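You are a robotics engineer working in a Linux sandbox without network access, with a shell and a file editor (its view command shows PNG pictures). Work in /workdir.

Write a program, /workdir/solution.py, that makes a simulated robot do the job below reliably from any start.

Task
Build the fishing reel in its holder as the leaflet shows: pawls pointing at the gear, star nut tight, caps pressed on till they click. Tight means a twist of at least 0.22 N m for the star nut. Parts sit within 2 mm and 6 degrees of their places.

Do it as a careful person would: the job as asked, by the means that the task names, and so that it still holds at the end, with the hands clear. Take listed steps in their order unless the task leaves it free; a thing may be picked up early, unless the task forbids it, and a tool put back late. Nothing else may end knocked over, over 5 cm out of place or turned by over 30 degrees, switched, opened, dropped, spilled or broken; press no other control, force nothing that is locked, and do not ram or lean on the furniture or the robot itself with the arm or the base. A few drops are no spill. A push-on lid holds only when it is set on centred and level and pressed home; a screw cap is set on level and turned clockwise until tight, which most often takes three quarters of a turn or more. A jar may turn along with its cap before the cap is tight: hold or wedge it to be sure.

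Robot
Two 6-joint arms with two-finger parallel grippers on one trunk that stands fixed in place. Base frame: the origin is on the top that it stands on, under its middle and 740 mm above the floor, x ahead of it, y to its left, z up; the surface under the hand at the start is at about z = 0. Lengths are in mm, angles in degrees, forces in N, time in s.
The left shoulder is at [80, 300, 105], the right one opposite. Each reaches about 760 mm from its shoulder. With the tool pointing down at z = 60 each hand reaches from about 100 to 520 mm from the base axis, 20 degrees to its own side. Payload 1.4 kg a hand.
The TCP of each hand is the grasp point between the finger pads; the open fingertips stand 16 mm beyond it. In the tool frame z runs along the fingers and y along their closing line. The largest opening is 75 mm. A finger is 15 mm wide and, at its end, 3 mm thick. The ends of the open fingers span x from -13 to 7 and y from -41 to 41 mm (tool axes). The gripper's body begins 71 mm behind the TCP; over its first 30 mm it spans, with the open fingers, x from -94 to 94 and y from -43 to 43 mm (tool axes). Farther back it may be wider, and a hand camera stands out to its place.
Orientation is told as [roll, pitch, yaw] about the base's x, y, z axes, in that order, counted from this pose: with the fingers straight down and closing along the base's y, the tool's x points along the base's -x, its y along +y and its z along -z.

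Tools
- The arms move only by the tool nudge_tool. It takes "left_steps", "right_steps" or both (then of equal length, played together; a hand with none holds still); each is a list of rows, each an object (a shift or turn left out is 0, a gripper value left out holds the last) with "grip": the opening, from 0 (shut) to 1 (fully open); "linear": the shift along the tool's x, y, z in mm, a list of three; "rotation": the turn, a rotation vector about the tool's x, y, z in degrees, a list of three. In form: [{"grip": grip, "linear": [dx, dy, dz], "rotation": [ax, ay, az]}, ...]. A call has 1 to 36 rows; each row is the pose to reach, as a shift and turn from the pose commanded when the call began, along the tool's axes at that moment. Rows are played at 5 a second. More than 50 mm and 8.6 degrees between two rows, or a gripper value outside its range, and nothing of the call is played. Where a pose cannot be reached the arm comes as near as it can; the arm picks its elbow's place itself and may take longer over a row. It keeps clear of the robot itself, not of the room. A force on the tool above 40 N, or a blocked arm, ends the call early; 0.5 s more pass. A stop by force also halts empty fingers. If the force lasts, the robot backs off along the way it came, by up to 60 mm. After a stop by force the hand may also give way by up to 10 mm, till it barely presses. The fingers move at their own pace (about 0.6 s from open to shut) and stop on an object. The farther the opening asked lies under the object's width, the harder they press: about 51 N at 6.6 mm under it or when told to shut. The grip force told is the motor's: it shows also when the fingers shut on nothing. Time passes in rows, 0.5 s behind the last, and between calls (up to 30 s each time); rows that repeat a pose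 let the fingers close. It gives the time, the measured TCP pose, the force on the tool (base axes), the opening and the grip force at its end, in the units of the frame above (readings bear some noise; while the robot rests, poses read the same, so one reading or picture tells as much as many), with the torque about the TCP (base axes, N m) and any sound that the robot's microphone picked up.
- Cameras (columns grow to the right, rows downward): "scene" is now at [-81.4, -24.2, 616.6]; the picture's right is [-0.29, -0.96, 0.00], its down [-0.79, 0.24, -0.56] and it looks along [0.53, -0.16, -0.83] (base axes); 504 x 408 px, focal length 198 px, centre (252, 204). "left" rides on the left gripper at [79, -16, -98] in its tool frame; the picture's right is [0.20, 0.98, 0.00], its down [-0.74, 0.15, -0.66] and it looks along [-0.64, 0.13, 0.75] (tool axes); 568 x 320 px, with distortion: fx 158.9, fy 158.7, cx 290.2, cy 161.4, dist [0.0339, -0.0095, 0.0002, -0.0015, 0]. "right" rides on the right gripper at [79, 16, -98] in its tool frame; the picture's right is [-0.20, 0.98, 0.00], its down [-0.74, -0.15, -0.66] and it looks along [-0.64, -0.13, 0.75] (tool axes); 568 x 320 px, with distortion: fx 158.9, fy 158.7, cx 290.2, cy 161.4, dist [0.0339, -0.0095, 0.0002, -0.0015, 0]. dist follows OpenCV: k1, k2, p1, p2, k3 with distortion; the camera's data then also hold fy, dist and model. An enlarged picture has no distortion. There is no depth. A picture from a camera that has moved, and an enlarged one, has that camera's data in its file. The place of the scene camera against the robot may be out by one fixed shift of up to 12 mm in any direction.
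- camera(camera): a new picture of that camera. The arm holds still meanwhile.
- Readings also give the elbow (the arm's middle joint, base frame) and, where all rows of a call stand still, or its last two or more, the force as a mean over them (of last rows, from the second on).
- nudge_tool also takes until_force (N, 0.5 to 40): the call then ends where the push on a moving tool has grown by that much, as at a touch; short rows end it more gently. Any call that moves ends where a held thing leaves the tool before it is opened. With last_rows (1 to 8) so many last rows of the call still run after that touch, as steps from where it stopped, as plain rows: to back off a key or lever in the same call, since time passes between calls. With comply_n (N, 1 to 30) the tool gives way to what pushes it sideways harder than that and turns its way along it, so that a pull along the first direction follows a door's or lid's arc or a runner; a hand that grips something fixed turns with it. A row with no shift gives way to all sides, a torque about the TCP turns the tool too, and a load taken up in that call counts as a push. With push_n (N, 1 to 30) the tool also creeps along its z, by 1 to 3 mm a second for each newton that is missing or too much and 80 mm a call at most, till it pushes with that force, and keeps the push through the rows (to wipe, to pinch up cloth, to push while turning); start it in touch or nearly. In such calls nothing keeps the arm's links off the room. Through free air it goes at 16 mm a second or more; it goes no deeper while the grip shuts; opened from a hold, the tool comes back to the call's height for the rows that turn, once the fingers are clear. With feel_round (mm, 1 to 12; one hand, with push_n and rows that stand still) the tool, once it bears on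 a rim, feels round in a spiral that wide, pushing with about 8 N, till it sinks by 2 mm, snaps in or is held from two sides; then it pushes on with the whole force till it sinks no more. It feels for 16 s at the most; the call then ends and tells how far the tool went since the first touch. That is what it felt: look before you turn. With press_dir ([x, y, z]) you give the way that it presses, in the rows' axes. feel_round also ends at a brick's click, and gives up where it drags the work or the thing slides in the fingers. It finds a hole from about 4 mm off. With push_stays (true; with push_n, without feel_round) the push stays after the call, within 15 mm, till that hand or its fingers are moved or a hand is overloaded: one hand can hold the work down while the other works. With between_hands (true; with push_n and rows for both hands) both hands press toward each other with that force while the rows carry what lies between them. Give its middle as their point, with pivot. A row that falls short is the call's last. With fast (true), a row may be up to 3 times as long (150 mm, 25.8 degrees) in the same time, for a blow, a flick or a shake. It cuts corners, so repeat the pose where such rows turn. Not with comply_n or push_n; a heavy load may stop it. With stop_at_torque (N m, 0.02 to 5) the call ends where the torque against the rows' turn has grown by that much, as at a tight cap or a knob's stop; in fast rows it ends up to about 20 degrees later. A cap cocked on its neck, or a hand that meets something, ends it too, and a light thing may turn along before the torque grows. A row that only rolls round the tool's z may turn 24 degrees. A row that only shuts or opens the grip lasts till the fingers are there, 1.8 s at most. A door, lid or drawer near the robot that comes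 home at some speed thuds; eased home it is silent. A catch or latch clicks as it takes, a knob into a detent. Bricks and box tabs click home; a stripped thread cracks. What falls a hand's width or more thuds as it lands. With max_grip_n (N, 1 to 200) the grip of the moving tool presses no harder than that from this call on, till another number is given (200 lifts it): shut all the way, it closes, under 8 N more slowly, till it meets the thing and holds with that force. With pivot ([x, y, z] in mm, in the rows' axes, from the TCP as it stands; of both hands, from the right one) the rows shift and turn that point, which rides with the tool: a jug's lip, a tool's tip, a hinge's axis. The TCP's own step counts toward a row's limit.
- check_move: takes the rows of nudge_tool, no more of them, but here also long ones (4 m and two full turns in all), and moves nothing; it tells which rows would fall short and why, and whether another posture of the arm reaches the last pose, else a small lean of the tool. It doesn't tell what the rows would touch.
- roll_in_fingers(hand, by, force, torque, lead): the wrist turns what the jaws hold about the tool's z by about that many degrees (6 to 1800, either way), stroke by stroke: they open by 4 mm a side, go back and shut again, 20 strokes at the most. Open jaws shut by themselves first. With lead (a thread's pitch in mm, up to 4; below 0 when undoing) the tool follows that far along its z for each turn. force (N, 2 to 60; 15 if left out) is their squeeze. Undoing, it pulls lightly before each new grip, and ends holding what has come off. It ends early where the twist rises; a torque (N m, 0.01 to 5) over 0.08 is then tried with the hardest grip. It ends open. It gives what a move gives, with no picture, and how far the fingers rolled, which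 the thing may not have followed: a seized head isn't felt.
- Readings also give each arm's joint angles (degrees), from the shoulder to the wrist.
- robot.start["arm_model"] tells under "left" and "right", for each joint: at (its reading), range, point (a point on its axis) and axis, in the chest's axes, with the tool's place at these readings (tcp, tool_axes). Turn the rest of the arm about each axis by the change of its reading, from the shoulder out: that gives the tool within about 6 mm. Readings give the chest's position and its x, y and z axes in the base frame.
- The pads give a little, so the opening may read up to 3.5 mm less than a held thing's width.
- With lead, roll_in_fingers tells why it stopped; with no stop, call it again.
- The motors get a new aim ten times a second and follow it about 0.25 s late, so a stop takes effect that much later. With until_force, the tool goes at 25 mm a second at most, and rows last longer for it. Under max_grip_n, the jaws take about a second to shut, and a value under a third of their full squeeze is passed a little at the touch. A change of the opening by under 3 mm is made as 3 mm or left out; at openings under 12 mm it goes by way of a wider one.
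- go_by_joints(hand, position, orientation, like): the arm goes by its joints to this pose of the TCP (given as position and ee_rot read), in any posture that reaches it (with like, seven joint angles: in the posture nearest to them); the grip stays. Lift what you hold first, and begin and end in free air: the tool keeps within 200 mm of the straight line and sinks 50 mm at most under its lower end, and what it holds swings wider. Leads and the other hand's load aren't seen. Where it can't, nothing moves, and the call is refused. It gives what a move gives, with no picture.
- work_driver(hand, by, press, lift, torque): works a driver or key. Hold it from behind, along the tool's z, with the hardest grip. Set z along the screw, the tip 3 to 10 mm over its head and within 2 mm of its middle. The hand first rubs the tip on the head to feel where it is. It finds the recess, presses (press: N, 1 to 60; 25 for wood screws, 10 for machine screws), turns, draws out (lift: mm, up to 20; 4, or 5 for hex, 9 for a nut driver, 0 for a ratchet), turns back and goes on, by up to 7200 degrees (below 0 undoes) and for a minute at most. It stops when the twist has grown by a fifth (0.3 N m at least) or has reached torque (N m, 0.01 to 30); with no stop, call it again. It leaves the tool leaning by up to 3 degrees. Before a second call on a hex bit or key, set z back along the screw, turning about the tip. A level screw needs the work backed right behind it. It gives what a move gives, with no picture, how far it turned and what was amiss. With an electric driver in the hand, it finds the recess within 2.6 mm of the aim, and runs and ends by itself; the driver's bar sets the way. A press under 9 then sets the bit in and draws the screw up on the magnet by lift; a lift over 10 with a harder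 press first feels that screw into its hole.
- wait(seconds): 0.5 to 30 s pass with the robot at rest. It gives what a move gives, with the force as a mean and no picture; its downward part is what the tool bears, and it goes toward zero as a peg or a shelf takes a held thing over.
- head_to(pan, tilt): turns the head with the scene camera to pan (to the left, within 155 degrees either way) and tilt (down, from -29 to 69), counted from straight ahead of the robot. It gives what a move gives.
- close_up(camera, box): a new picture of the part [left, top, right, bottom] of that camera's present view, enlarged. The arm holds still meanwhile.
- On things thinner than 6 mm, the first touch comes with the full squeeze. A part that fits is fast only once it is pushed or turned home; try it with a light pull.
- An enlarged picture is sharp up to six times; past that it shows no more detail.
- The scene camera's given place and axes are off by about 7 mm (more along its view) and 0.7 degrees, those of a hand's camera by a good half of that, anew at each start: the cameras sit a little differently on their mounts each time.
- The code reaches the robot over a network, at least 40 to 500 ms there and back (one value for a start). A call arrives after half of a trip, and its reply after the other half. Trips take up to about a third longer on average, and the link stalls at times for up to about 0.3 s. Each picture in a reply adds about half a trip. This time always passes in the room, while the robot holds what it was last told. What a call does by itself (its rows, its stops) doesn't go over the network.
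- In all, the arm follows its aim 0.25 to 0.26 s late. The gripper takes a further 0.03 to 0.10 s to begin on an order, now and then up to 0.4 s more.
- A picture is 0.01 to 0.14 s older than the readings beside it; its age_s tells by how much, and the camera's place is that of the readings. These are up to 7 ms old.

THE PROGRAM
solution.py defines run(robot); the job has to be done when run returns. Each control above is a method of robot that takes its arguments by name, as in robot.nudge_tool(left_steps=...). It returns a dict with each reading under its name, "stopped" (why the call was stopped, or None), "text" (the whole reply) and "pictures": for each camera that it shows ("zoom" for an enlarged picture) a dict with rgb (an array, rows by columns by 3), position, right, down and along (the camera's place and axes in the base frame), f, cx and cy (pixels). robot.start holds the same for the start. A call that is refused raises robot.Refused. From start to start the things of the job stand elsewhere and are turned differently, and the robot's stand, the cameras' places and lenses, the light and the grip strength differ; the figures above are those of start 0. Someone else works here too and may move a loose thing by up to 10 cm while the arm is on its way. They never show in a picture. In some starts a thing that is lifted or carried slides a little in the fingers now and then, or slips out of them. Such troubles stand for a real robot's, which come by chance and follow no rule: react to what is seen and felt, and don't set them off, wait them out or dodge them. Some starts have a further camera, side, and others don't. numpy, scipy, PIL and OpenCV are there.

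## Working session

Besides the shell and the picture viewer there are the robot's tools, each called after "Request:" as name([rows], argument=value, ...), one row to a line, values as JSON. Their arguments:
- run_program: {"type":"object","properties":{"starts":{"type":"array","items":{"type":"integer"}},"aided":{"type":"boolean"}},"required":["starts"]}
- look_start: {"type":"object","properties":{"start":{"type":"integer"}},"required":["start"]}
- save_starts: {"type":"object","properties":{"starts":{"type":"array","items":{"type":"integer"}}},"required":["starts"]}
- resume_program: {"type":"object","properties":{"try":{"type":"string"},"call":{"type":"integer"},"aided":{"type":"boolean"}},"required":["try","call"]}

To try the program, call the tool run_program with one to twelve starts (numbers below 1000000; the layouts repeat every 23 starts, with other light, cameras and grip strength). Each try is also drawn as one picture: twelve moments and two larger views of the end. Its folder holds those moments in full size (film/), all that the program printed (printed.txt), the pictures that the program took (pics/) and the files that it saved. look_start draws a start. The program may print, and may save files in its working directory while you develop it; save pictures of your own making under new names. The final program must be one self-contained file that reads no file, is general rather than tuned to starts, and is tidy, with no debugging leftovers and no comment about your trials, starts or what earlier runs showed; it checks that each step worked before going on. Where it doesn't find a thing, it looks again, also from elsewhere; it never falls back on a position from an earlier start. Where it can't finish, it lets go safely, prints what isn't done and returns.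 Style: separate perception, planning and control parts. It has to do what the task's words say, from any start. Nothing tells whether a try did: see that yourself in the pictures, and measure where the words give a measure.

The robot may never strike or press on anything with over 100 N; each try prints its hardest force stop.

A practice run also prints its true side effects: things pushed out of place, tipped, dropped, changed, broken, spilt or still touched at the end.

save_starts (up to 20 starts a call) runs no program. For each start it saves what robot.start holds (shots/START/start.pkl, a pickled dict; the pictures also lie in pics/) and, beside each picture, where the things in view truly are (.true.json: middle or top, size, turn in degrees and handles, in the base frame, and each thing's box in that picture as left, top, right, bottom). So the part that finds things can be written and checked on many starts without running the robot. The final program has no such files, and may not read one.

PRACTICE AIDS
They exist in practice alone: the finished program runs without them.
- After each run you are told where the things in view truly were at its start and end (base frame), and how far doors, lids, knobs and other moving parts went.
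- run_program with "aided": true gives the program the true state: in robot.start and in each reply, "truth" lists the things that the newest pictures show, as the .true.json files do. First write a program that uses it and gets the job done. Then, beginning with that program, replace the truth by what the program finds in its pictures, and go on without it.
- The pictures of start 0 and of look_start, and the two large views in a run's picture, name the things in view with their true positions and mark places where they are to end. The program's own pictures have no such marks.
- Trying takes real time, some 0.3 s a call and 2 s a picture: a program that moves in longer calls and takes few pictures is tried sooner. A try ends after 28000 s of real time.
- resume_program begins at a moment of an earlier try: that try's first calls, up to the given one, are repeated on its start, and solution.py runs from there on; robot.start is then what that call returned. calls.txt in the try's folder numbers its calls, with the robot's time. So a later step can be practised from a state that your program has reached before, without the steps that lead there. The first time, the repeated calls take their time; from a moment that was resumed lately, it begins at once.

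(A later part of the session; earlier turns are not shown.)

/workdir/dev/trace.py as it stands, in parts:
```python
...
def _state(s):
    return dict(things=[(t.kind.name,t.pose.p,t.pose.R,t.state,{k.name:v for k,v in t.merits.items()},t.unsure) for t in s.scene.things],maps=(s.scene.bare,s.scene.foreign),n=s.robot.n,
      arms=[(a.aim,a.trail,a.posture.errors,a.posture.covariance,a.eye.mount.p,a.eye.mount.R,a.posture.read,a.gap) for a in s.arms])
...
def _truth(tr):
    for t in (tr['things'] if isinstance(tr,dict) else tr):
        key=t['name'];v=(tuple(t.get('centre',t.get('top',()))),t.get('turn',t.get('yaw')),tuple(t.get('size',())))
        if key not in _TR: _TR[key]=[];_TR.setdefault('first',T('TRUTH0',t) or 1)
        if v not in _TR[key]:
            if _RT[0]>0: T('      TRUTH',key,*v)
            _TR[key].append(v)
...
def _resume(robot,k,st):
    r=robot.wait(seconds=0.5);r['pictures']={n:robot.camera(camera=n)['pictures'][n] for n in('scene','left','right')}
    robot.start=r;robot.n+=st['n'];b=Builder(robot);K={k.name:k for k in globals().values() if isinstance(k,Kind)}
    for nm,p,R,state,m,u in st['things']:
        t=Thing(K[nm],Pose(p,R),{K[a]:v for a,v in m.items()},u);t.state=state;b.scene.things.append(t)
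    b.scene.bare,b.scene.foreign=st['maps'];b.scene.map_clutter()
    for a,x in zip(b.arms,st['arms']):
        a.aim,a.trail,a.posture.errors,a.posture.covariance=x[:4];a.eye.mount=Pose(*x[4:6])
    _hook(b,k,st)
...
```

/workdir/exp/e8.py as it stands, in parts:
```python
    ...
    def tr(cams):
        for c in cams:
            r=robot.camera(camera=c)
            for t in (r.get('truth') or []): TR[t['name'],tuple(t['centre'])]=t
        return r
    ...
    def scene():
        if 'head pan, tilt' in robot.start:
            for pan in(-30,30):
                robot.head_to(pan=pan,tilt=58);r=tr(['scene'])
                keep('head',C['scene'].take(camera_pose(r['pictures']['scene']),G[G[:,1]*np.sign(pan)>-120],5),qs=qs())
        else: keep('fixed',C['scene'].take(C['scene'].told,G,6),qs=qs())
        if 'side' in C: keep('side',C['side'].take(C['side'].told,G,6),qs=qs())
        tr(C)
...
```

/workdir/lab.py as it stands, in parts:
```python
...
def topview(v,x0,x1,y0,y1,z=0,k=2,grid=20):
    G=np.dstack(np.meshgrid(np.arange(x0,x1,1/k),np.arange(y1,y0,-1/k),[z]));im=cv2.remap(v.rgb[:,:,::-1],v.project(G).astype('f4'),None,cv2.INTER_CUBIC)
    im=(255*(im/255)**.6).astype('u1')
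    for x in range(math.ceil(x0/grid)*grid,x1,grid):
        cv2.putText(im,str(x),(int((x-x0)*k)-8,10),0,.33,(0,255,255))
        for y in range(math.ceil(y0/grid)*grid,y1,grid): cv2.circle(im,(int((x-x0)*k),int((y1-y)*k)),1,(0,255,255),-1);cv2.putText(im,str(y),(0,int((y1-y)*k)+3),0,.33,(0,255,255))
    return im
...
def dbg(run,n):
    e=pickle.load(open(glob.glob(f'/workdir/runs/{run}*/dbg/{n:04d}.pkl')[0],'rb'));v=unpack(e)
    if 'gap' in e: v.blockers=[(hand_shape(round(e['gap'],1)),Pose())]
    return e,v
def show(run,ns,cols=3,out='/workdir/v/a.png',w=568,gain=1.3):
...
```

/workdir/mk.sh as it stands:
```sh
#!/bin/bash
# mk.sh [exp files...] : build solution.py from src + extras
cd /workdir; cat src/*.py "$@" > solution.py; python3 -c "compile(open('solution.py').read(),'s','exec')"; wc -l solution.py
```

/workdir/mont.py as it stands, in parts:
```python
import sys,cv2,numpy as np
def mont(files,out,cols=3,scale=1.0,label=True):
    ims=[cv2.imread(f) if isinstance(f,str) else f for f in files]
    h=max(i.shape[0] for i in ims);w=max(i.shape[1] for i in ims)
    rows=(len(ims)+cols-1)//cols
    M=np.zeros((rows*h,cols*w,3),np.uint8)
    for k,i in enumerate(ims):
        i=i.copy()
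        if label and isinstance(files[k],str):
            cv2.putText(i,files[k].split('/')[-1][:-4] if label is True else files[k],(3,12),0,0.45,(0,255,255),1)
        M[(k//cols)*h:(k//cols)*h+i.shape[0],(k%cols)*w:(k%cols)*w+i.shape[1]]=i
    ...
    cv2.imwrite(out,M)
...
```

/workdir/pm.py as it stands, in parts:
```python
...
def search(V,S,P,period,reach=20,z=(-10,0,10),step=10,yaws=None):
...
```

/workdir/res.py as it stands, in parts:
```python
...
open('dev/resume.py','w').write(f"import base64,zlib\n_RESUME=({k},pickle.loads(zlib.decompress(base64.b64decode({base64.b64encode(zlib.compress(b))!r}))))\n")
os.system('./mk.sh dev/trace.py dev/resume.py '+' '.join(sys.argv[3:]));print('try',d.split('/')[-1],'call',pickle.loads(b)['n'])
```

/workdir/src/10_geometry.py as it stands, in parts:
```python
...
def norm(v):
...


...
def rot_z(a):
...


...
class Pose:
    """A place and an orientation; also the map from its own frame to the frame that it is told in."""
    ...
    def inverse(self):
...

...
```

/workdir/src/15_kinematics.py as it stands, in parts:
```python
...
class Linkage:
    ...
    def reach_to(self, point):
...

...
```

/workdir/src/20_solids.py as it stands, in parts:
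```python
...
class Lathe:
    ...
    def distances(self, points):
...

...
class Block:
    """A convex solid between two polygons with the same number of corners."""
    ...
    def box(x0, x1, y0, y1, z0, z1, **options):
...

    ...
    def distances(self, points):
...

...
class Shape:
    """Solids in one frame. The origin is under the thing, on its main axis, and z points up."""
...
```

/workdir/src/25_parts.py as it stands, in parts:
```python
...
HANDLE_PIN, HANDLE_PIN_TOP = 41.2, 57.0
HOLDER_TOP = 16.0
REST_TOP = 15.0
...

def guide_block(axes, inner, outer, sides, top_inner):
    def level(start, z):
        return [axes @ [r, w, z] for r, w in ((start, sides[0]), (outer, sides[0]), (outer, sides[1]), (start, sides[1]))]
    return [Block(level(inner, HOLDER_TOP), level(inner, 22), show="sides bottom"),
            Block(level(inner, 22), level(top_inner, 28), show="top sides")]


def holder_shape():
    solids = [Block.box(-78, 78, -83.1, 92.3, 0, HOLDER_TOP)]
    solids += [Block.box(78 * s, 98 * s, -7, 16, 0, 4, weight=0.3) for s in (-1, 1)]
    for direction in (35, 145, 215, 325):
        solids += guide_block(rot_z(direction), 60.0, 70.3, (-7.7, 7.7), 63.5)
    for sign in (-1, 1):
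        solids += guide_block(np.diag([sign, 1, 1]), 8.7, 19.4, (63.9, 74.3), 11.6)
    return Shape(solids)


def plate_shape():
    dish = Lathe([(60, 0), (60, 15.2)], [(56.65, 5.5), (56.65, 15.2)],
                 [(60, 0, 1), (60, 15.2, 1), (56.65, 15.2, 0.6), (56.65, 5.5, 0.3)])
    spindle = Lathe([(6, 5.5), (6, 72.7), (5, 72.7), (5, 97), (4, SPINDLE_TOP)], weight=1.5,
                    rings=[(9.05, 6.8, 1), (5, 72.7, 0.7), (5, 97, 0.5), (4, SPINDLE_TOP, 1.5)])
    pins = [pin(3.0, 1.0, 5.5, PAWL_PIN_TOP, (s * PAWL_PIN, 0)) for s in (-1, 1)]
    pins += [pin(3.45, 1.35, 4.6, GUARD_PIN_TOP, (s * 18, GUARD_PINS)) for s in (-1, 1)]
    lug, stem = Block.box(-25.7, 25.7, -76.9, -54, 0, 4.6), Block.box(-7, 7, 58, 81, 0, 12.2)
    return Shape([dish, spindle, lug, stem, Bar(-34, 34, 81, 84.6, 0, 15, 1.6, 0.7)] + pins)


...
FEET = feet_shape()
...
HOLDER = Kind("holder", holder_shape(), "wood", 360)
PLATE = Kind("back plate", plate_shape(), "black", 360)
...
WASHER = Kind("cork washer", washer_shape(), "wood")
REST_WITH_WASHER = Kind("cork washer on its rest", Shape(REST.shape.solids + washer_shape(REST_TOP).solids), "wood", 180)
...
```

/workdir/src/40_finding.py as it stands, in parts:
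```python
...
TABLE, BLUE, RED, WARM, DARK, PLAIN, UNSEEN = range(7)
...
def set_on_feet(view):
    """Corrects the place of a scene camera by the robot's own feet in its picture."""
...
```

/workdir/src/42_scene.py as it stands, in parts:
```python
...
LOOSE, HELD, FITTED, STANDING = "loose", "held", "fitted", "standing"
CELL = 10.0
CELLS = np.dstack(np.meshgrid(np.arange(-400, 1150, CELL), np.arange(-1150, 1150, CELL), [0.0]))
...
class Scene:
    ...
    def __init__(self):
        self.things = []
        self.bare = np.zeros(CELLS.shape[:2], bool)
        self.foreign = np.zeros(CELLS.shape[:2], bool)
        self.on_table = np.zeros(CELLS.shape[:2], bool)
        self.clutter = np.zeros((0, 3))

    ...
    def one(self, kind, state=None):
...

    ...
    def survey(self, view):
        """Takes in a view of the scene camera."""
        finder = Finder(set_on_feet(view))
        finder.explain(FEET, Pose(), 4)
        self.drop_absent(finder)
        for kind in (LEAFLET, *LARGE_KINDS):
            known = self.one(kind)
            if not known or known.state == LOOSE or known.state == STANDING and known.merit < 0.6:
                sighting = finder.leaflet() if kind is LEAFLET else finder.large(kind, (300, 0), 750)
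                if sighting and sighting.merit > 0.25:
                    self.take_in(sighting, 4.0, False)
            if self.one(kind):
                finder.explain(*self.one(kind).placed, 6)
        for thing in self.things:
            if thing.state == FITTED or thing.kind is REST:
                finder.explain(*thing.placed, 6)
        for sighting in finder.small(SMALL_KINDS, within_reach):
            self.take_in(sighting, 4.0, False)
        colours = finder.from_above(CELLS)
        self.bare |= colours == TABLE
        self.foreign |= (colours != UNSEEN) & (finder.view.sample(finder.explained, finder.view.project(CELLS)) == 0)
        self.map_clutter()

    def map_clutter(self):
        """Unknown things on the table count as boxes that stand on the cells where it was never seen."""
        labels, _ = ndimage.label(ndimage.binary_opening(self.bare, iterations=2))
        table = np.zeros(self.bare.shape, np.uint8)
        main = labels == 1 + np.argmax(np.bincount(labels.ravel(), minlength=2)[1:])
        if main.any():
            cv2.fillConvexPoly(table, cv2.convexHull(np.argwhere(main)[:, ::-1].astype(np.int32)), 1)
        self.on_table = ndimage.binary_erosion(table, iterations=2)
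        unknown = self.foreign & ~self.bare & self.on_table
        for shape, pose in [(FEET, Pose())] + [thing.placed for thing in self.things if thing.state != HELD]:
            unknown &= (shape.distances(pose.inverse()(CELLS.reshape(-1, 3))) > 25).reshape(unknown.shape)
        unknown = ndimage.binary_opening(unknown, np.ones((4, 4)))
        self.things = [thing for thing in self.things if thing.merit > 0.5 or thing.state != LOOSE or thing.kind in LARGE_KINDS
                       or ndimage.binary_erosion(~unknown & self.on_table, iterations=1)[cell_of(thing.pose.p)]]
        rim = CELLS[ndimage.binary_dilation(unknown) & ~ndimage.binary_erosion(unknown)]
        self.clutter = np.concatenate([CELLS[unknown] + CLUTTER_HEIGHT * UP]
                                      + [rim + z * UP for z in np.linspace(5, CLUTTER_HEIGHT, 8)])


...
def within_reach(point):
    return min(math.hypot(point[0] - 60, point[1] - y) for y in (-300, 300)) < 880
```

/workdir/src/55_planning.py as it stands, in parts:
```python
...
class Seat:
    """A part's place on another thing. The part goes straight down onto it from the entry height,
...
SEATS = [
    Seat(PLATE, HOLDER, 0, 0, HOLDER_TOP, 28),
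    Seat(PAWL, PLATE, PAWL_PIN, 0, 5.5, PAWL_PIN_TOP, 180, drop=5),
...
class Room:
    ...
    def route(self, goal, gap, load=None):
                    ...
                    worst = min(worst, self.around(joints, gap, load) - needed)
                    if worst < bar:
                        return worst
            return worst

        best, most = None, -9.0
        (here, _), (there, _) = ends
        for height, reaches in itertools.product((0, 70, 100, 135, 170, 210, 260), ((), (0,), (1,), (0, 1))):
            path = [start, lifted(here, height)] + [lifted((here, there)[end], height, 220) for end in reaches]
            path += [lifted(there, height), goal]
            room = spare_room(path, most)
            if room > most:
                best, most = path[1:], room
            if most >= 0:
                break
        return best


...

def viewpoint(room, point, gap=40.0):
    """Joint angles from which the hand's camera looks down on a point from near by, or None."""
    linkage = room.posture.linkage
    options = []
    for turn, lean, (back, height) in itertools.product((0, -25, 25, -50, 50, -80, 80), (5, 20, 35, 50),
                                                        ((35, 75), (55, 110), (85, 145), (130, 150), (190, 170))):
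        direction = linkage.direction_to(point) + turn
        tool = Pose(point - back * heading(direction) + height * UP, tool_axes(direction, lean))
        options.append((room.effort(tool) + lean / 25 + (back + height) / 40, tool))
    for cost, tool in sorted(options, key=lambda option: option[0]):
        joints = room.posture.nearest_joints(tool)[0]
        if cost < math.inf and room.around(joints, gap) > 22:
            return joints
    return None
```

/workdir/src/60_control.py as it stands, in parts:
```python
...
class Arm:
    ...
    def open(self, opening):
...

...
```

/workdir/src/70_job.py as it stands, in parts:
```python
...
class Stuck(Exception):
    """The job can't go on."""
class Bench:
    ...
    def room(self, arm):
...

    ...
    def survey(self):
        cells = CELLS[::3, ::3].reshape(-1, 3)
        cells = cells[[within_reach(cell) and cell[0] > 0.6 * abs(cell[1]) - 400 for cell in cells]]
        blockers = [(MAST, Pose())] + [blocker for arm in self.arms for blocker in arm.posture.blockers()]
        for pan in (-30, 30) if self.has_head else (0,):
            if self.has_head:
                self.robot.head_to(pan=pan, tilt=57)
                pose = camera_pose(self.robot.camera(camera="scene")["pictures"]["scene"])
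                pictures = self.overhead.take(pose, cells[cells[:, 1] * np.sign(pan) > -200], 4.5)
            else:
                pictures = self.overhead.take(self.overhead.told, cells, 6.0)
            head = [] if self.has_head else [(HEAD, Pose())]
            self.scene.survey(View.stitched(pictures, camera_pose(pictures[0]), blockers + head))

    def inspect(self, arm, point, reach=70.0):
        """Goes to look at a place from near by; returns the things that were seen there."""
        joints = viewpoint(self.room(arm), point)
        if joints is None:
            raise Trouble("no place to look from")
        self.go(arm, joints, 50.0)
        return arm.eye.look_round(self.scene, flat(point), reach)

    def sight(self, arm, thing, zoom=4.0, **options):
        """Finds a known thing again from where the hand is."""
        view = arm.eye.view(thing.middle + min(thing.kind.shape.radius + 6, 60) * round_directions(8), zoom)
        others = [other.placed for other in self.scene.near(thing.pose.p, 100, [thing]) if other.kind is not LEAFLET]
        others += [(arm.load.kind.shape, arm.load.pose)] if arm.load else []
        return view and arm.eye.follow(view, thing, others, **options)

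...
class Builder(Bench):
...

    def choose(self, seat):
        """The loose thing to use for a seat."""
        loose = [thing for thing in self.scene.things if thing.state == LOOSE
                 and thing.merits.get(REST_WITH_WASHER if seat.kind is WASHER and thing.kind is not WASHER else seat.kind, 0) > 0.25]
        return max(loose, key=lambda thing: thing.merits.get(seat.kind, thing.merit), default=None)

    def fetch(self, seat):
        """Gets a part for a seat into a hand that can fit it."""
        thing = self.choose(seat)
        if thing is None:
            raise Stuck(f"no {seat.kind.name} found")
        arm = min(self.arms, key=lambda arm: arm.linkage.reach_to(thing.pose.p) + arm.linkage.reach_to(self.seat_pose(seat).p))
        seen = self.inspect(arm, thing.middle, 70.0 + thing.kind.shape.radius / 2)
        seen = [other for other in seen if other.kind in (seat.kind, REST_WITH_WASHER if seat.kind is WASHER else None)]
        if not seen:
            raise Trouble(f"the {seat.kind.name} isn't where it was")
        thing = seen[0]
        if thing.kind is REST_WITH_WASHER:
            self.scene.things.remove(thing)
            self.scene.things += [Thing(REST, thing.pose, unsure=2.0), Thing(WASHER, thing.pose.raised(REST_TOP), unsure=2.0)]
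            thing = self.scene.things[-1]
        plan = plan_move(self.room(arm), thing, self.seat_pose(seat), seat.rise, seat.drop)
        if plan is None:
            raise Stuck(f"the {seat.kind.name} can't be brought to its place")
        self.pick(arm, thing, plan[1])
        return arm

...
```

Request:
run_program(starts=[3], aided=true)

```text
start 3: the program ran to its end; ended at 102 s after 76 calls; force stops 0; side effects: none; picture: runs/015_start3/film.png
truly, at the start (base frame, mm): reel back plate middle [176.0, 53.0, 49.0], turned -92.0 degrees; ratchet gear middle [328.0, 98.0, 5.0], turned -95.0 degrees; ball bearing middle [356.0, 169.0, 4.0], turned -161.0 degrees; line spool middle [439.0, -222.0, 29.0], turned -80.0 degrees; ball bearing middle [374.0, 302.0, 4.0], turned -15.0 degrees; cork washer middle [382.0, -405.0, 17.0], turned -121.0 degrees; pressure plate middle [478.0, -509.0, 4.0], turned -122.0 degrees; spacer sleeve middle [275.0, -358.0, 6.0], turned -170.0 degrees; reel handle middle [454.0, -384.0, 13.0], turned -107.0 degrees; line guard middle [467.0, 76.0, 21.0], turned 85.0 degrees; spindle cap middle [288.0, -510.0, 7.0], turned -159.0 degrees; handle cap middle [416.0, 67.0, 7.0], turned -66.0 degrees; handle cap middle [490.0, 25.0, 7.0], turned -158.0 degrees; washer rest middle [382.0, -405.0, 8.0], turned -121.0 degrees; leaflet middle [621.0, -146.0, 133.0], turned -89.0 degrees; sea line box middle [650.0, 250.0, 55.0], turned -82.0 degrees
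truly, at the end (base frame, mm): reel back plate middle [289.0, -181.0, 67.0], turned -90.0 degrees; ratchet gear middle [328.0, 98.0, 5.0], turned -95.0 degrees; ball bearing middle [356.0, 169.0, 4.0], turned -161.0 degrees; line spool middle [439.0, -222.0, 29.0], turned -80.0 degrees; ball bearing middle [374.0, 302.0, 4.0], turned -15.0 degrees; cork washer middle [382.0, -405.0, 17.0], turned -121.0 degrees; pressure plate middle [478.0, -509.0, 4.0], turned -122.0 degrees; reel handle middle [454.0, -384.0, 13.0], turned -107.0 degrees; line guard middle [467.0, 76.0, 21.0], turned 85.0 degrees; spindle cap middle [288.0, -510.0, 7.0], turned -159.0 degrees; handle cap middle [416.0, 67.0, 7.0], turned -66.0 degrees; washer rest middle [382.0, -405.0, 8.0], turned -121.0 degrees; leaflet middle [621.0, -146.0, 133.0], turned -89.0 degrees; reel grease box middle [660.0, -600.0, 30.0], turned -92.0 degrees
96 again: the pawl isn't where it was
98 again: the pawl isn't where it was
100 again: the pawl isn't where it was
102 again: the pawl isn't where it was
102 not done: the pawl isn't fitted
```

```bash
cd /workdir && cat > tr.sh <<'E'
#!/bin/bash
# tr.sh RUN [from-pattern] [lines]
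f=$(ls -d /workdir/runs/$1*/ | head -1)trace.txt
if [ -n "$2" ]; then sed -n "/$2/,\$p" $f; else cat $f; fi | sed -E 's/\[ +/[/g; s/ +/ /g; s/\. / /g; s/\.\]/]/g; s/\.0,/,/g; s/\.0\)/)/g' | cut -c1-${W:-200} | head -${3:-200}
E
chmod +x tr.sh; W=700 ./tr.sh 015 "survey #2" 2; ./tr.sh 015 "FIT 0"
```

```text
 31.8 survey #2 10.26 16
 31.8 scene ['leaflet 0.95 [625 -150]', 'back plat 0.64 [172 52]', 'spool 0.64 [440 -223]', 'line guar 0.57 [467 74]', 'handle 0.61 [182 -267]', 'handle ca 0.76 [491 22]', 'holder 0.54 [287 -179]', 'cork wash 0.66 [382 -407]', 'gear 0.62 [328 97]', 'bearing 0.79 [375 301]', 'bearing 0.71 [358 169]', 'pressure 0.83 [478 -511]', 'handle ca 0.76 [417 65]', 'handle 0.62 [455 -386]', 'spindle c 0.67 [288 -511]', 'sleeve 0.56 [275 -359]']
 31.8 ==== FIT 0 back plate call 38 cpu 18
 31.8 travel right [[22, -517, 203], [155, 0, 129], [155, 0, 129]]
 55.6 follow #3 back plate ok 0.66 794 tool [-2 -7.7 -4.3] [-1.6 2.1 -1.5] thing [-1.1 1.3] 0.80
 55.6 round #4 ['back plate 0.64 [171.2 53.7]'] err [-0.9 0.3 0.7 1.1 1.4 0.8 0.5 -0.6 -0.4]
 55.6 PICK right back plate [171.2 53.7 0 ] r 370 way 1 lean 10 spare 6.00
 55.6 travel right [[154, -8, 126], [170, 51, 101], [170, 51, 101]]
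 58.3 follow #5 back plate ok 0.69 1125 tool [-0.9 -0 -0.9] [-0 0.2 -0.1] thing [0.5 0.3] -0.30
 59.9 slide [1.3 1.7 -4.6] miss [-0.2 -0.5 -0.7] 0.00 F [0.3 0.9 0.5]
 59.9 follow #6 back plate ok 0.69 1131 tool [-0.5 0.3 0.1] [0.1 0 -0 ] thing [0.1 -0 ] -0.20
 62.3 slide [0.7 0.1 -29.4] miss [0.7 0.1 1 ] 0.20 F [-0.1 -0.9 1.1]
 63.4 slide [-0.6 -0.1 -5 ] miss [-0.7 -0.2 -0.2] 0.20 F [1.2 -0.1 1.6]
 65.0 closed 11.00 60.10
 65.0 TRUTH reel back plate (175, 50, 56) -92.00 (120, 162, 98)
 66.6 slide [0 0 12] miss [-0.6 -2.7 -4.2] 0.80 F [0.1 0.6 -2.1] load z 7.78
 66.6 held #7 back plate 0.63 gap 11.00 d [0.2 -0.1 -0.1] [0 -0 0]
 66.6 travel right [[170, 48, 135], [286, -182, 134], [286, -182, 102]]
 66.6 TRUTH reel back plate (293, -179, 93) -91.00 (120, 162, 98)
 72.2 held #8 back plate 0.64 gap 11.00 d [0 -0 -0] [-0 0.1 -0 ]
 72.2 follow #9 holder ok 0.78 307 tool [5 3.4 -0.6] [0.8 -0.6 -0.5] thing [-1.3 -0.4] 0.10
 72.2 TRUTH reel back plate (287, -183, 88) -90.00 (120, 162, 98)
 74.4 slide [-4.8 -2.8 -4.2] miss [-2 -0.7 -1.1] 0.50 F [2.1 -0.4 -1.2] load z 33.90
 74.4 held #10 back plate 0.63 gap 11.00 d [0 0 -0] [-0 0 0]
 74.4 follow #11 holder ok 0.77 315 tool [0.8 -0.4 -0.1] [0.1 0.1 -0.2] thing [-0 0] 0.10
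 74.4 TRUTH reel back plate (287, -183, 84) -90.00 (120, 162, 98)
 76.5 slide [1.1 1.1 -3.3] miss [-0.5 -0.5 -0 ] 0.20 F [1 -0.6 -1.3] load z 30.47
 76.5 held #12 back plate 0.64 gap 11.00 d [-0 0 0] [-0 0 0]
 76.5 follow #13 holder ok 0.78 347 tool [-0.1 -0.3 -0.1] [0 0 -0] thing [-0 0] 0.00
 78.6 slide [0.5 0.9 -0.4] miss [-0.7 -0.2 -0.6] 0.20 F [0.9 0 -1.4] load z 29.41
 78.6 TRUTH reel back plate (288, -182, 84) -90.00 (120, 162, 98)
 79.8 slide [0.6 0.2 0.6] miss [-0 0.4 -0.5] 0.10 F [-0.3 -0.5 -1.5] load z 29.46
 79.8 TRUTH reel back plate (289, -181, 74) -90.00 (120, 162, 98)
 81.5 slide [0 -0.4 -8.5] miss [1.5 0.5 -1.7] 0.30 F [0.4 0 -1.4] load z 19.27
 81.5 TRUTH reel back plate (289, -181, 71) -90.00 (120, 162, 98)
 82.7 slide [-1.6 -0.6 -3.3] miss [0.8 1.3 0.4] 0.20 F [2.3 0.7 -1.1] load z 16.37
 82.7 TRUTH reel back plate (289, -181, 68) -90.00 (120, 162, 98)
 83.9 slide [-0.8 -1.3 -2.9] miss [1.2 0.3 0.7] 0.20 F [0.9 0.8 -1.1] load z 14.15
 85.1 slide [-1.2 -0.3 -2.7] miss [0.7 0.5 2.2] 0.40 F [2.2 0.5 -0.5] load z 13.68
 86.2 TRUTH reel back plate (289, -181, 67) -90.00 (120, 162, 98)
 90.0 slide [0 0 61.8] miss [1 0.1 1.4] 0.40 F [-1.1 -0.8 -0.4]
 90.0 ==== FIT 1 pawl call 68 cpu 20
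 90.0 travel right [[286, -181, 170], [431, -381, 169], [420, -379, 87]]
 95.8 follow #14 cork washer on its rest ok 0.56 429 tool [4.1 -1.4 1.6] [-0.5 -1.3 -0.1] thing [2.5 -1.3] -0.10
 95.8 follow #15 handle ok 0.73 137 tool [0.1 1.1 0.6] [0.2 -0.1 0.1] thing [0.5 -2.2] 0.00
 95.8 round #16 ['cork washer on its rest 0.66 [385.1 -408.7]', 'handle 0.62 [455.6 -388.7]'] err [-0.8 0.4 0.4 -1 2 1.7 1.7 -1.7 -0.9]
 95.8 PRINT again: the pawl isn't where it was
 95.8 travel right [[426, -380, 91], [421, -381, 87], [421, -381, 87]]
 97.8 follow #17 cork washer on its rest ok 0.54 484 tool [0.1 -1.2 0.1] [-0.1 -0 0 ] thing [-0.3 1.1] 0.40
 97.8 follow #18 handle ok 0.70 136 tool [0.3 -0 0.3] [0 -0.1 -0 ] thing [-0.6 -0 ] -0.00
 97.8 round #19 ['cork washer on its rest 0.66 [384.8 -407.6]', 'handle 0.62 [455 -388.7]'] err [-0.9 0.5 0.3 -1.1 2 1.6 1.4 -2 -0.8]
 97.8 PRINT again: the pawl isn't where it was
 97.8 travel right [[420, -381, 87], [420, -381, 87], [420, -381, 87]]
 99.8 follow #20 cork washer on its rest ok 0.55 481 tool [-0.2 -0.2 -0.2] [-0.1 -0.1 -0 ] thing [0.9 0.4] 0.10
 99.8 follow #21 handle ok 0.74 134 tool [-0.2 -0.2 0.3] [0.1 -0.1 -0 ] thing [0.6 0.6] 0.00
 99.8 round #22 ['cork washer on its rest 0.66 [385.7 -407.2]', 'handle 0.62 [455.6 -388.2]'] err [-1 0.4 0.3 -1.2 2 1.6 0.8 -1.5 -1 ]
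 99.8 PRINT again: the pawl isn't where it was
 99.8 travel right [[420, -380, 87], [421, -380, 87], [421, -380, 87]]
 101.9 follow #23 cork washer on its rest ok 0.56 483 tool [0 0.1 -0.1] [-0.1 -0.1 -0 ] thing [0.3 -0.2] -0.10
 101.9 follow #24 handle ok 0.74 135 tool [-0.2 0 0.2] [0 -0 0] thing [0.5 -0.1] 0.00
 101.9 round #25 ['cork washer on its rest 0.66 [386 -407.4]', 'handle 0.62 [456 -388.3]'] err [-1 0.3 0.4 -1.3 1.9 1.6 0.6 -1.3 -1.2]
 101.9 PRINT again: the pawl isn't where it was
 101.9 PRINT not done: the pawl isn't fitted
 101.9 END cpu 21.81
```

```bash
cd /workdir && cat > t30.py <<'E'
from lab import *
e,v=dbg('015',2);v=set_on_feet(v)
a=topview(v,-100,750,-700,600,k=0.75,grid=100)
cv2.imwrite('v/b.png',a)
show('015',[3,7,9,13,12,14],3,w=520)
E
python3 t30.py
```

```text
(no output)
```

View /workdir/v/a.png

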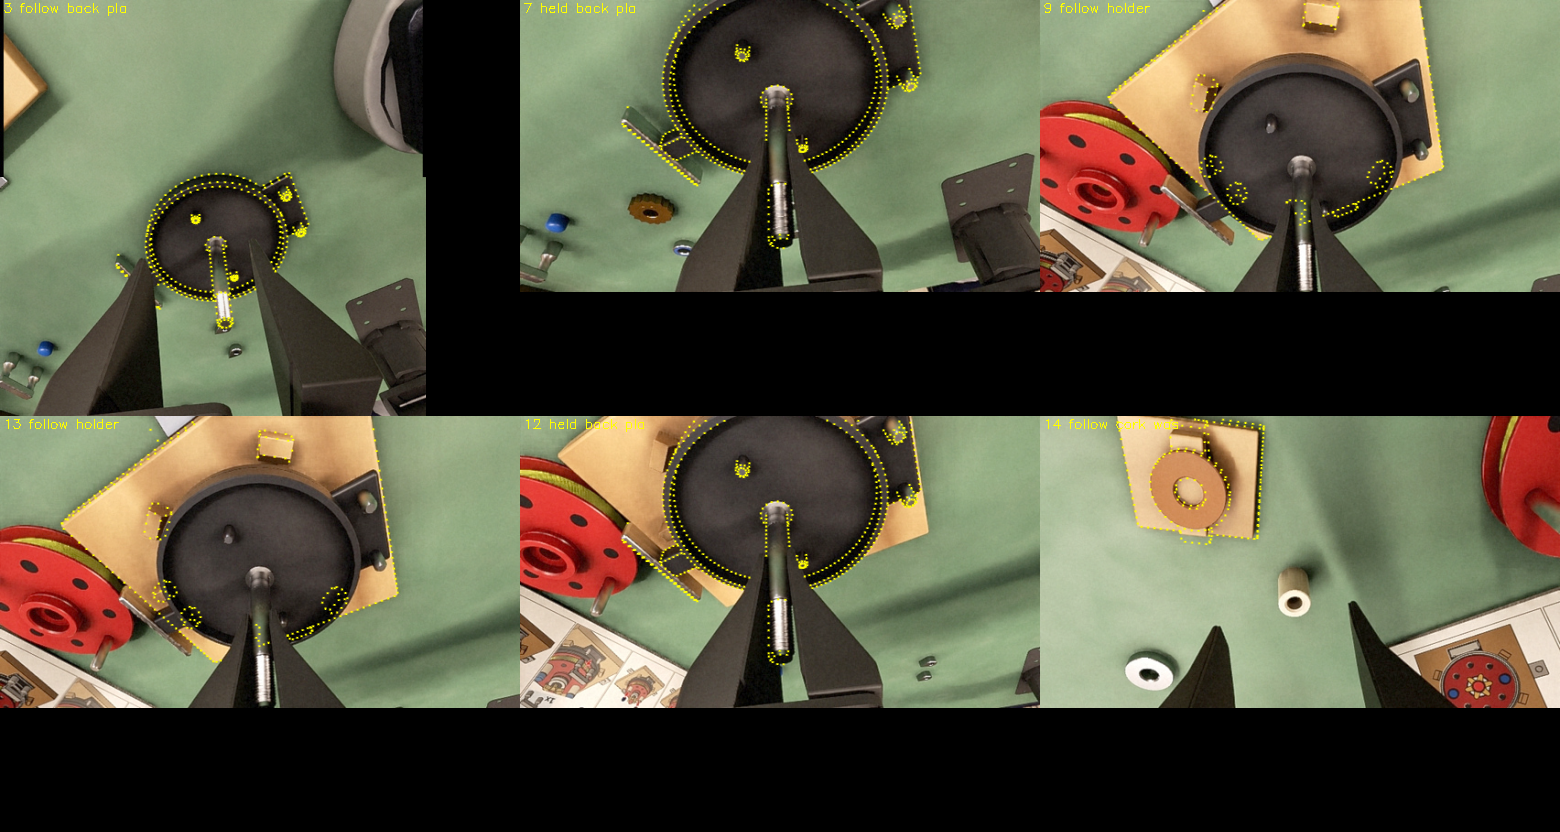

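View /workdir/v/b.png

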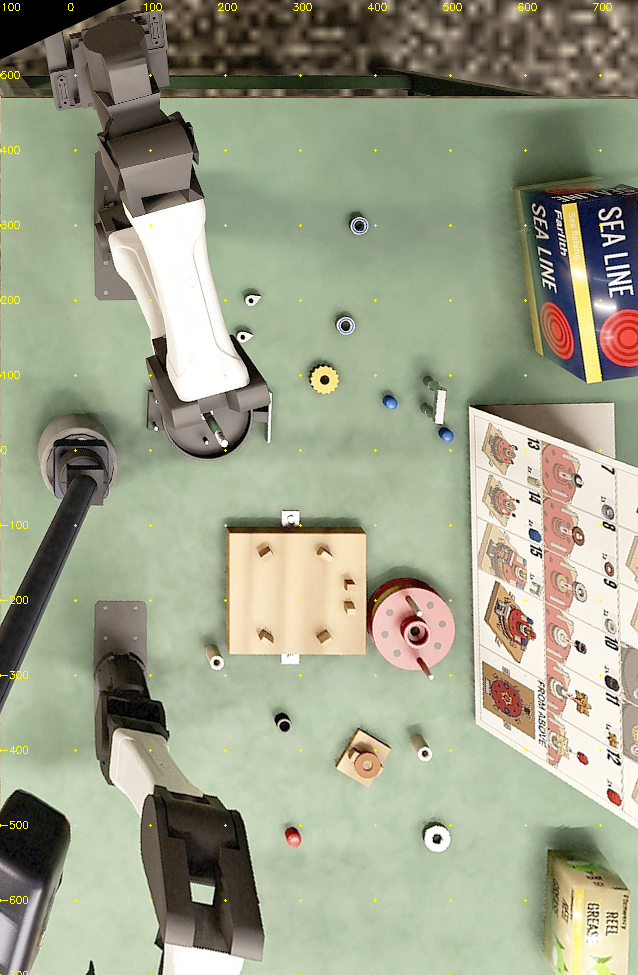

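```bash
cd /workdir && cat > ed.py <<'E'
def sub(f,a,b,n=1):
    f=f if '/' in f else __import__('glob').glob(f'/workdir/src/{f}*')[0]
    s=open(f).read();assert a in s,(f,a);open(f,'w').write(s.replace(a,b) if n==0 else s.replace(a,b,n))
def between(f,a,b,new):
    "replace from a up to (not including) b"
    f=f if '/' in f else __import__('glob').glob(f'/workdir/src/{f}*')[0]
    s=open(f).read();i=s.index(a);j=s.index(b,i+1) if b else len(s);open(f,'w').write(s[:i]+new+s[j:])
E
python3 - <<'E'
from ed import *
sub('25','HOLDER_TOP = 16.0','HOLDER_TOP = 18.0')
between('25','def guide_block','def plate_shape','''def guide_block(axes, inner, outer, sides, top_inner):
    def level(start, z):
        return [axes @ [r, w, z] for r, w in ((start, sides[0]), (outer, sides[0]), (outer, sides[1]), (start, sides[1]))]
    return [Block(level(inner, HOLDER_TOP), level(inner, 24), show="sides bottom"),
            Block(level(inner, 24), level(top_inner, 30), show="top sides")]


def holder_shape():
    solids = [Block.box(-80, 80, -85, 95, 0, HOLDER_TOP)]
    solids += [Block.box(80 * s, 100 * s, -7, 17, 0, 4, weight=0.3) for s in (-1, 1)]
    for direction in (35, 145, 215, 325):
        solids += guide_block(rot_z(direction), 61.3, 72, (-8, 8), 65)
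    for sign in (-1, 1):
        solids += guide_block(np.diag([sign, 1, 1]), 8.7, 20, (65.5, 76.2), 12)
    return Shape(solids)


''')
sub('55','Seat(PLATE, HOLDER, 0, 0, HOLDER_TOP, 28)','Seat(PLATE, HOLDER, 0, 0, HOLDER_TOP, 30)')
sub('42','''        self.on_table = np.zeros''','''        self.searched = np.zeros(CELLS.shape[:2], bool)
        self.on_table = np.zeros''')
sub('42','''        self.bare |= colours == TABLE
''','''        self.bare |= colours == TABLE
        self.searched |= ndimage.binary_erosion(colours == TABLE, np.ones((3, 3)))
''')
sub('42','''    def map_clutter(self):''','''    def least_searched(self):
        """The place with the most table around it where a part may have been missed, or None."""
        open_cells = self.on_table & ~self.searched & within_reach(CELLS)
        for shape, pose in [(FEET, Pose())] + [thing.placed for thing in self.things if thing.state != HELD]:
            open_cells &= (shape.distances(pose.inverse()(CELLS.reshape(-1, 3))) > 25).reshape(open_cells.shape)
        weights = np.where(self.unknown, 0.05, 1.0) * open_cells
        density = cv2.GaussianBlur(weights, (0, 0), 60 / CELL) * open_cells
        return CELLS.reshape(-1, 3)[density.argmax()] if density.max() > 0.002 else None

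    def map_clutter(self):''')
sub('42','''        unknown = ndimage.binary_opening(unknown, np.ones((4, 4)))
''','''        self.unknown = unknown = ndimage.binary_opening(unknown, np.ones((4, 4)))
''')
sub('42','''    return min(math.hypot(point[0] - 60, point[1] - y) for y in (-300, 300)) < 880''','''    x, y = point[..., 0], point[..., 1]
    return (np.hypot(x - 60, np.abs(y) - 300) < 880) & (x > 0.6 * np.abs(y) - 400)''')
sub('70','''cells = cells[[within_reach(cell) and cell[0] > 0.6 * abs(cell[1]) - 400 for cell in cells]]''','''cells = cells[within_reach(cells)]''')
sub('55','''def viewpoint(room, point, gap=40.0):
    """Joint angles from which the hand's camera looks down on a point from near by, or None."""''','''def viewpoint(room, point, distance, gap=50.0):
    """Joint angles from which the hand's camera looks down on a point from about some distance, or None."""''')
sub('55','''(130, 150), (190, 170))):''','''(130, 150), (190, 170), (260, 200))):''')
sub('55','''(back + height) / 40, tool''','''abs(math.hypot(back, height) - distance) / 30, tool''')
sub('70','''viewpoint(self.room(arm), point)''','''viewpoint(self.room(arm), point, reach)''')
sub('70','''    def sight(self, arm''','''    def search(self, kind):
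        """Looks over the table with the hands' cameras till a loose thing of a kind is known."""
        for _ in range(2):
            while self.scene.one(kind, LOOSE) is None and (point := self.scene.least_searched()) is not None:
                self.scene.searched |= np.linalg.norm(CELLS - point, axis=2) < 130
                try:
                    self.inspect(min(self.arms, key=lambda arm: abs(arm.linkage.reach_to(point) - 350)), point, 170.0)
                except Trouble:
                    pass
            if self.scene.one(kind, LOOSE):
                return self.scene.one(kind, LOOSE)
            self.scene.searched[:] = False
        raise Stuck(f"no {kind.name} is to be seen")

    def sight(self, arm''')
between('70','    def choose(self','    def fetch','')
sub('70','''        thing = self.choose(seat)
        if thing is None:
            raise Stuck(f"no {seat.kind.name} found")
''','''        thing = self.search(REST_WITH_WASHER if seat.kind is WASHER and not self.scene.one(WASHER, LOOSE) else seat.kind)
''')
sub('dev/trace.py','maps=(s.scene.bare,s.scene.foreign)','maps=(s.scene.bare,s.scene.foreign,s.scene.searched)')
sub('dev/trace.py',"b.scene.bare,b.scene.foreign=st","b.scene.bare,b.scene.foreign,b.scene.searched=st")
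sub('dev/trace.py',"t.get('turn',t.get('yaw')),tuple(t.get('size',())))","t.get('yaw'),*(['tilt',t['tilt']] if t.get('tilt') else []))")
sub('55','''        path = [start''','''        path = [start''') if 0 else None
sub('55','''                best, most = path[1:], room''','''                best, most = [b for a, b in zip(path, path[1:]) if np.abs(b - a).max() > 0.01], room''')
E
./mk.sh dev/trace.py
```

```text
2258 solution.py
```

Request:
run_program(starts=[3], aided=true)

```text
start 3: the program ran to its end; ended at 206 s after 137 calls; force stops 0; side effects: reel plate is still touched; reel pawl is still touched; picture: runs/016_start3/film.png
truly, at the start (base frame, mm): reel back plate middle [176.0, 53.0, 49.0], turned -92.0 degrees; ratchet gear middle [328.0, 98.0, 5.0], turned -95.0 degrees; ball bearing middle [356.0, 169.0, 4.0], turned -161.0 degrees; line spool middle [439.0, -222.0, 29.0], turned -80.0 degrees; ball bearing middle [374.0, 302.0, 4.0], turned -15.0 degrees; cork washer middle [382.0, -405.0, 17.0], turned -121.0 degrees; pressure plate middle [478.0, -509.0, 4.0], turned -122.0 degrees; spacer sleeve middle [275.0, -358.0, 6.0], turned -170.0 degrees; reel handle middle [454.0, -384.0, 13.0], turned -107.0 degrees; line guard middle [467.0, 76.0, 21.0], turned 85.0 degrees; spindle cap middle [288.0, -510.0, 7.0], turned -159.0 degrees; handle cap middle [416.0, 67.0, 7.0], turned -66.0 degrees; handle cap middle [490.0, 25.0, 7.0], turned -158.0 degrees; washer rest middle [382.0, -405.0, 8.0], turned -121.0 degrees; leaflet middle [621.0, -146.0, 133.0], turned -89.0 degrees; sea line box middle [650.0, 250.0, 55.0], turned -82.0 degrees
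truly, at the end (base frame, mm): reel back plate middle [288.0, -180.0, 67.0], turned -90.0 degrees; check pawl middle [280.0, -158.0, 29.0], turned -93.0 degrees; check pawl middle [283.0, -211.0, 29.0], turned 89.0 degrees; ratchet gear middle [328.0, 98.0, 5.0], turned -95.0 degrees; ball bearing middle [356.0, 169.0, 4.0], turned -161.0 degrees; line spool middle [439.0, -222.0, 29.0], turned -80.0 degrees; ball bearing middle [374.0, 302.0, 4.0], turned -15.0 degrees; reel handle middle [454.0, -384.0, 13.0], turned -107.0 degrees; reel handle middle [182.0, -266.0, 13.0], turned 77.0 degrees; line guard middle [467.0, 76.0, 21.0], turned 85.0 degrees; star nut middle [222.0, -601.0, 6.0], turned 140.0 degrees; handle cap middle [416.0, 67.0, 7.0], turned -66.0 degrees; washer rest middle [382.0, -405.0, 8.0], turned -121.0 degrees; leaflet middle [621.0, -146.0, 133.0], turned -89.0 degrees
205 again: the back plate doesn't show
205 not done: the back plate doesn't show
```

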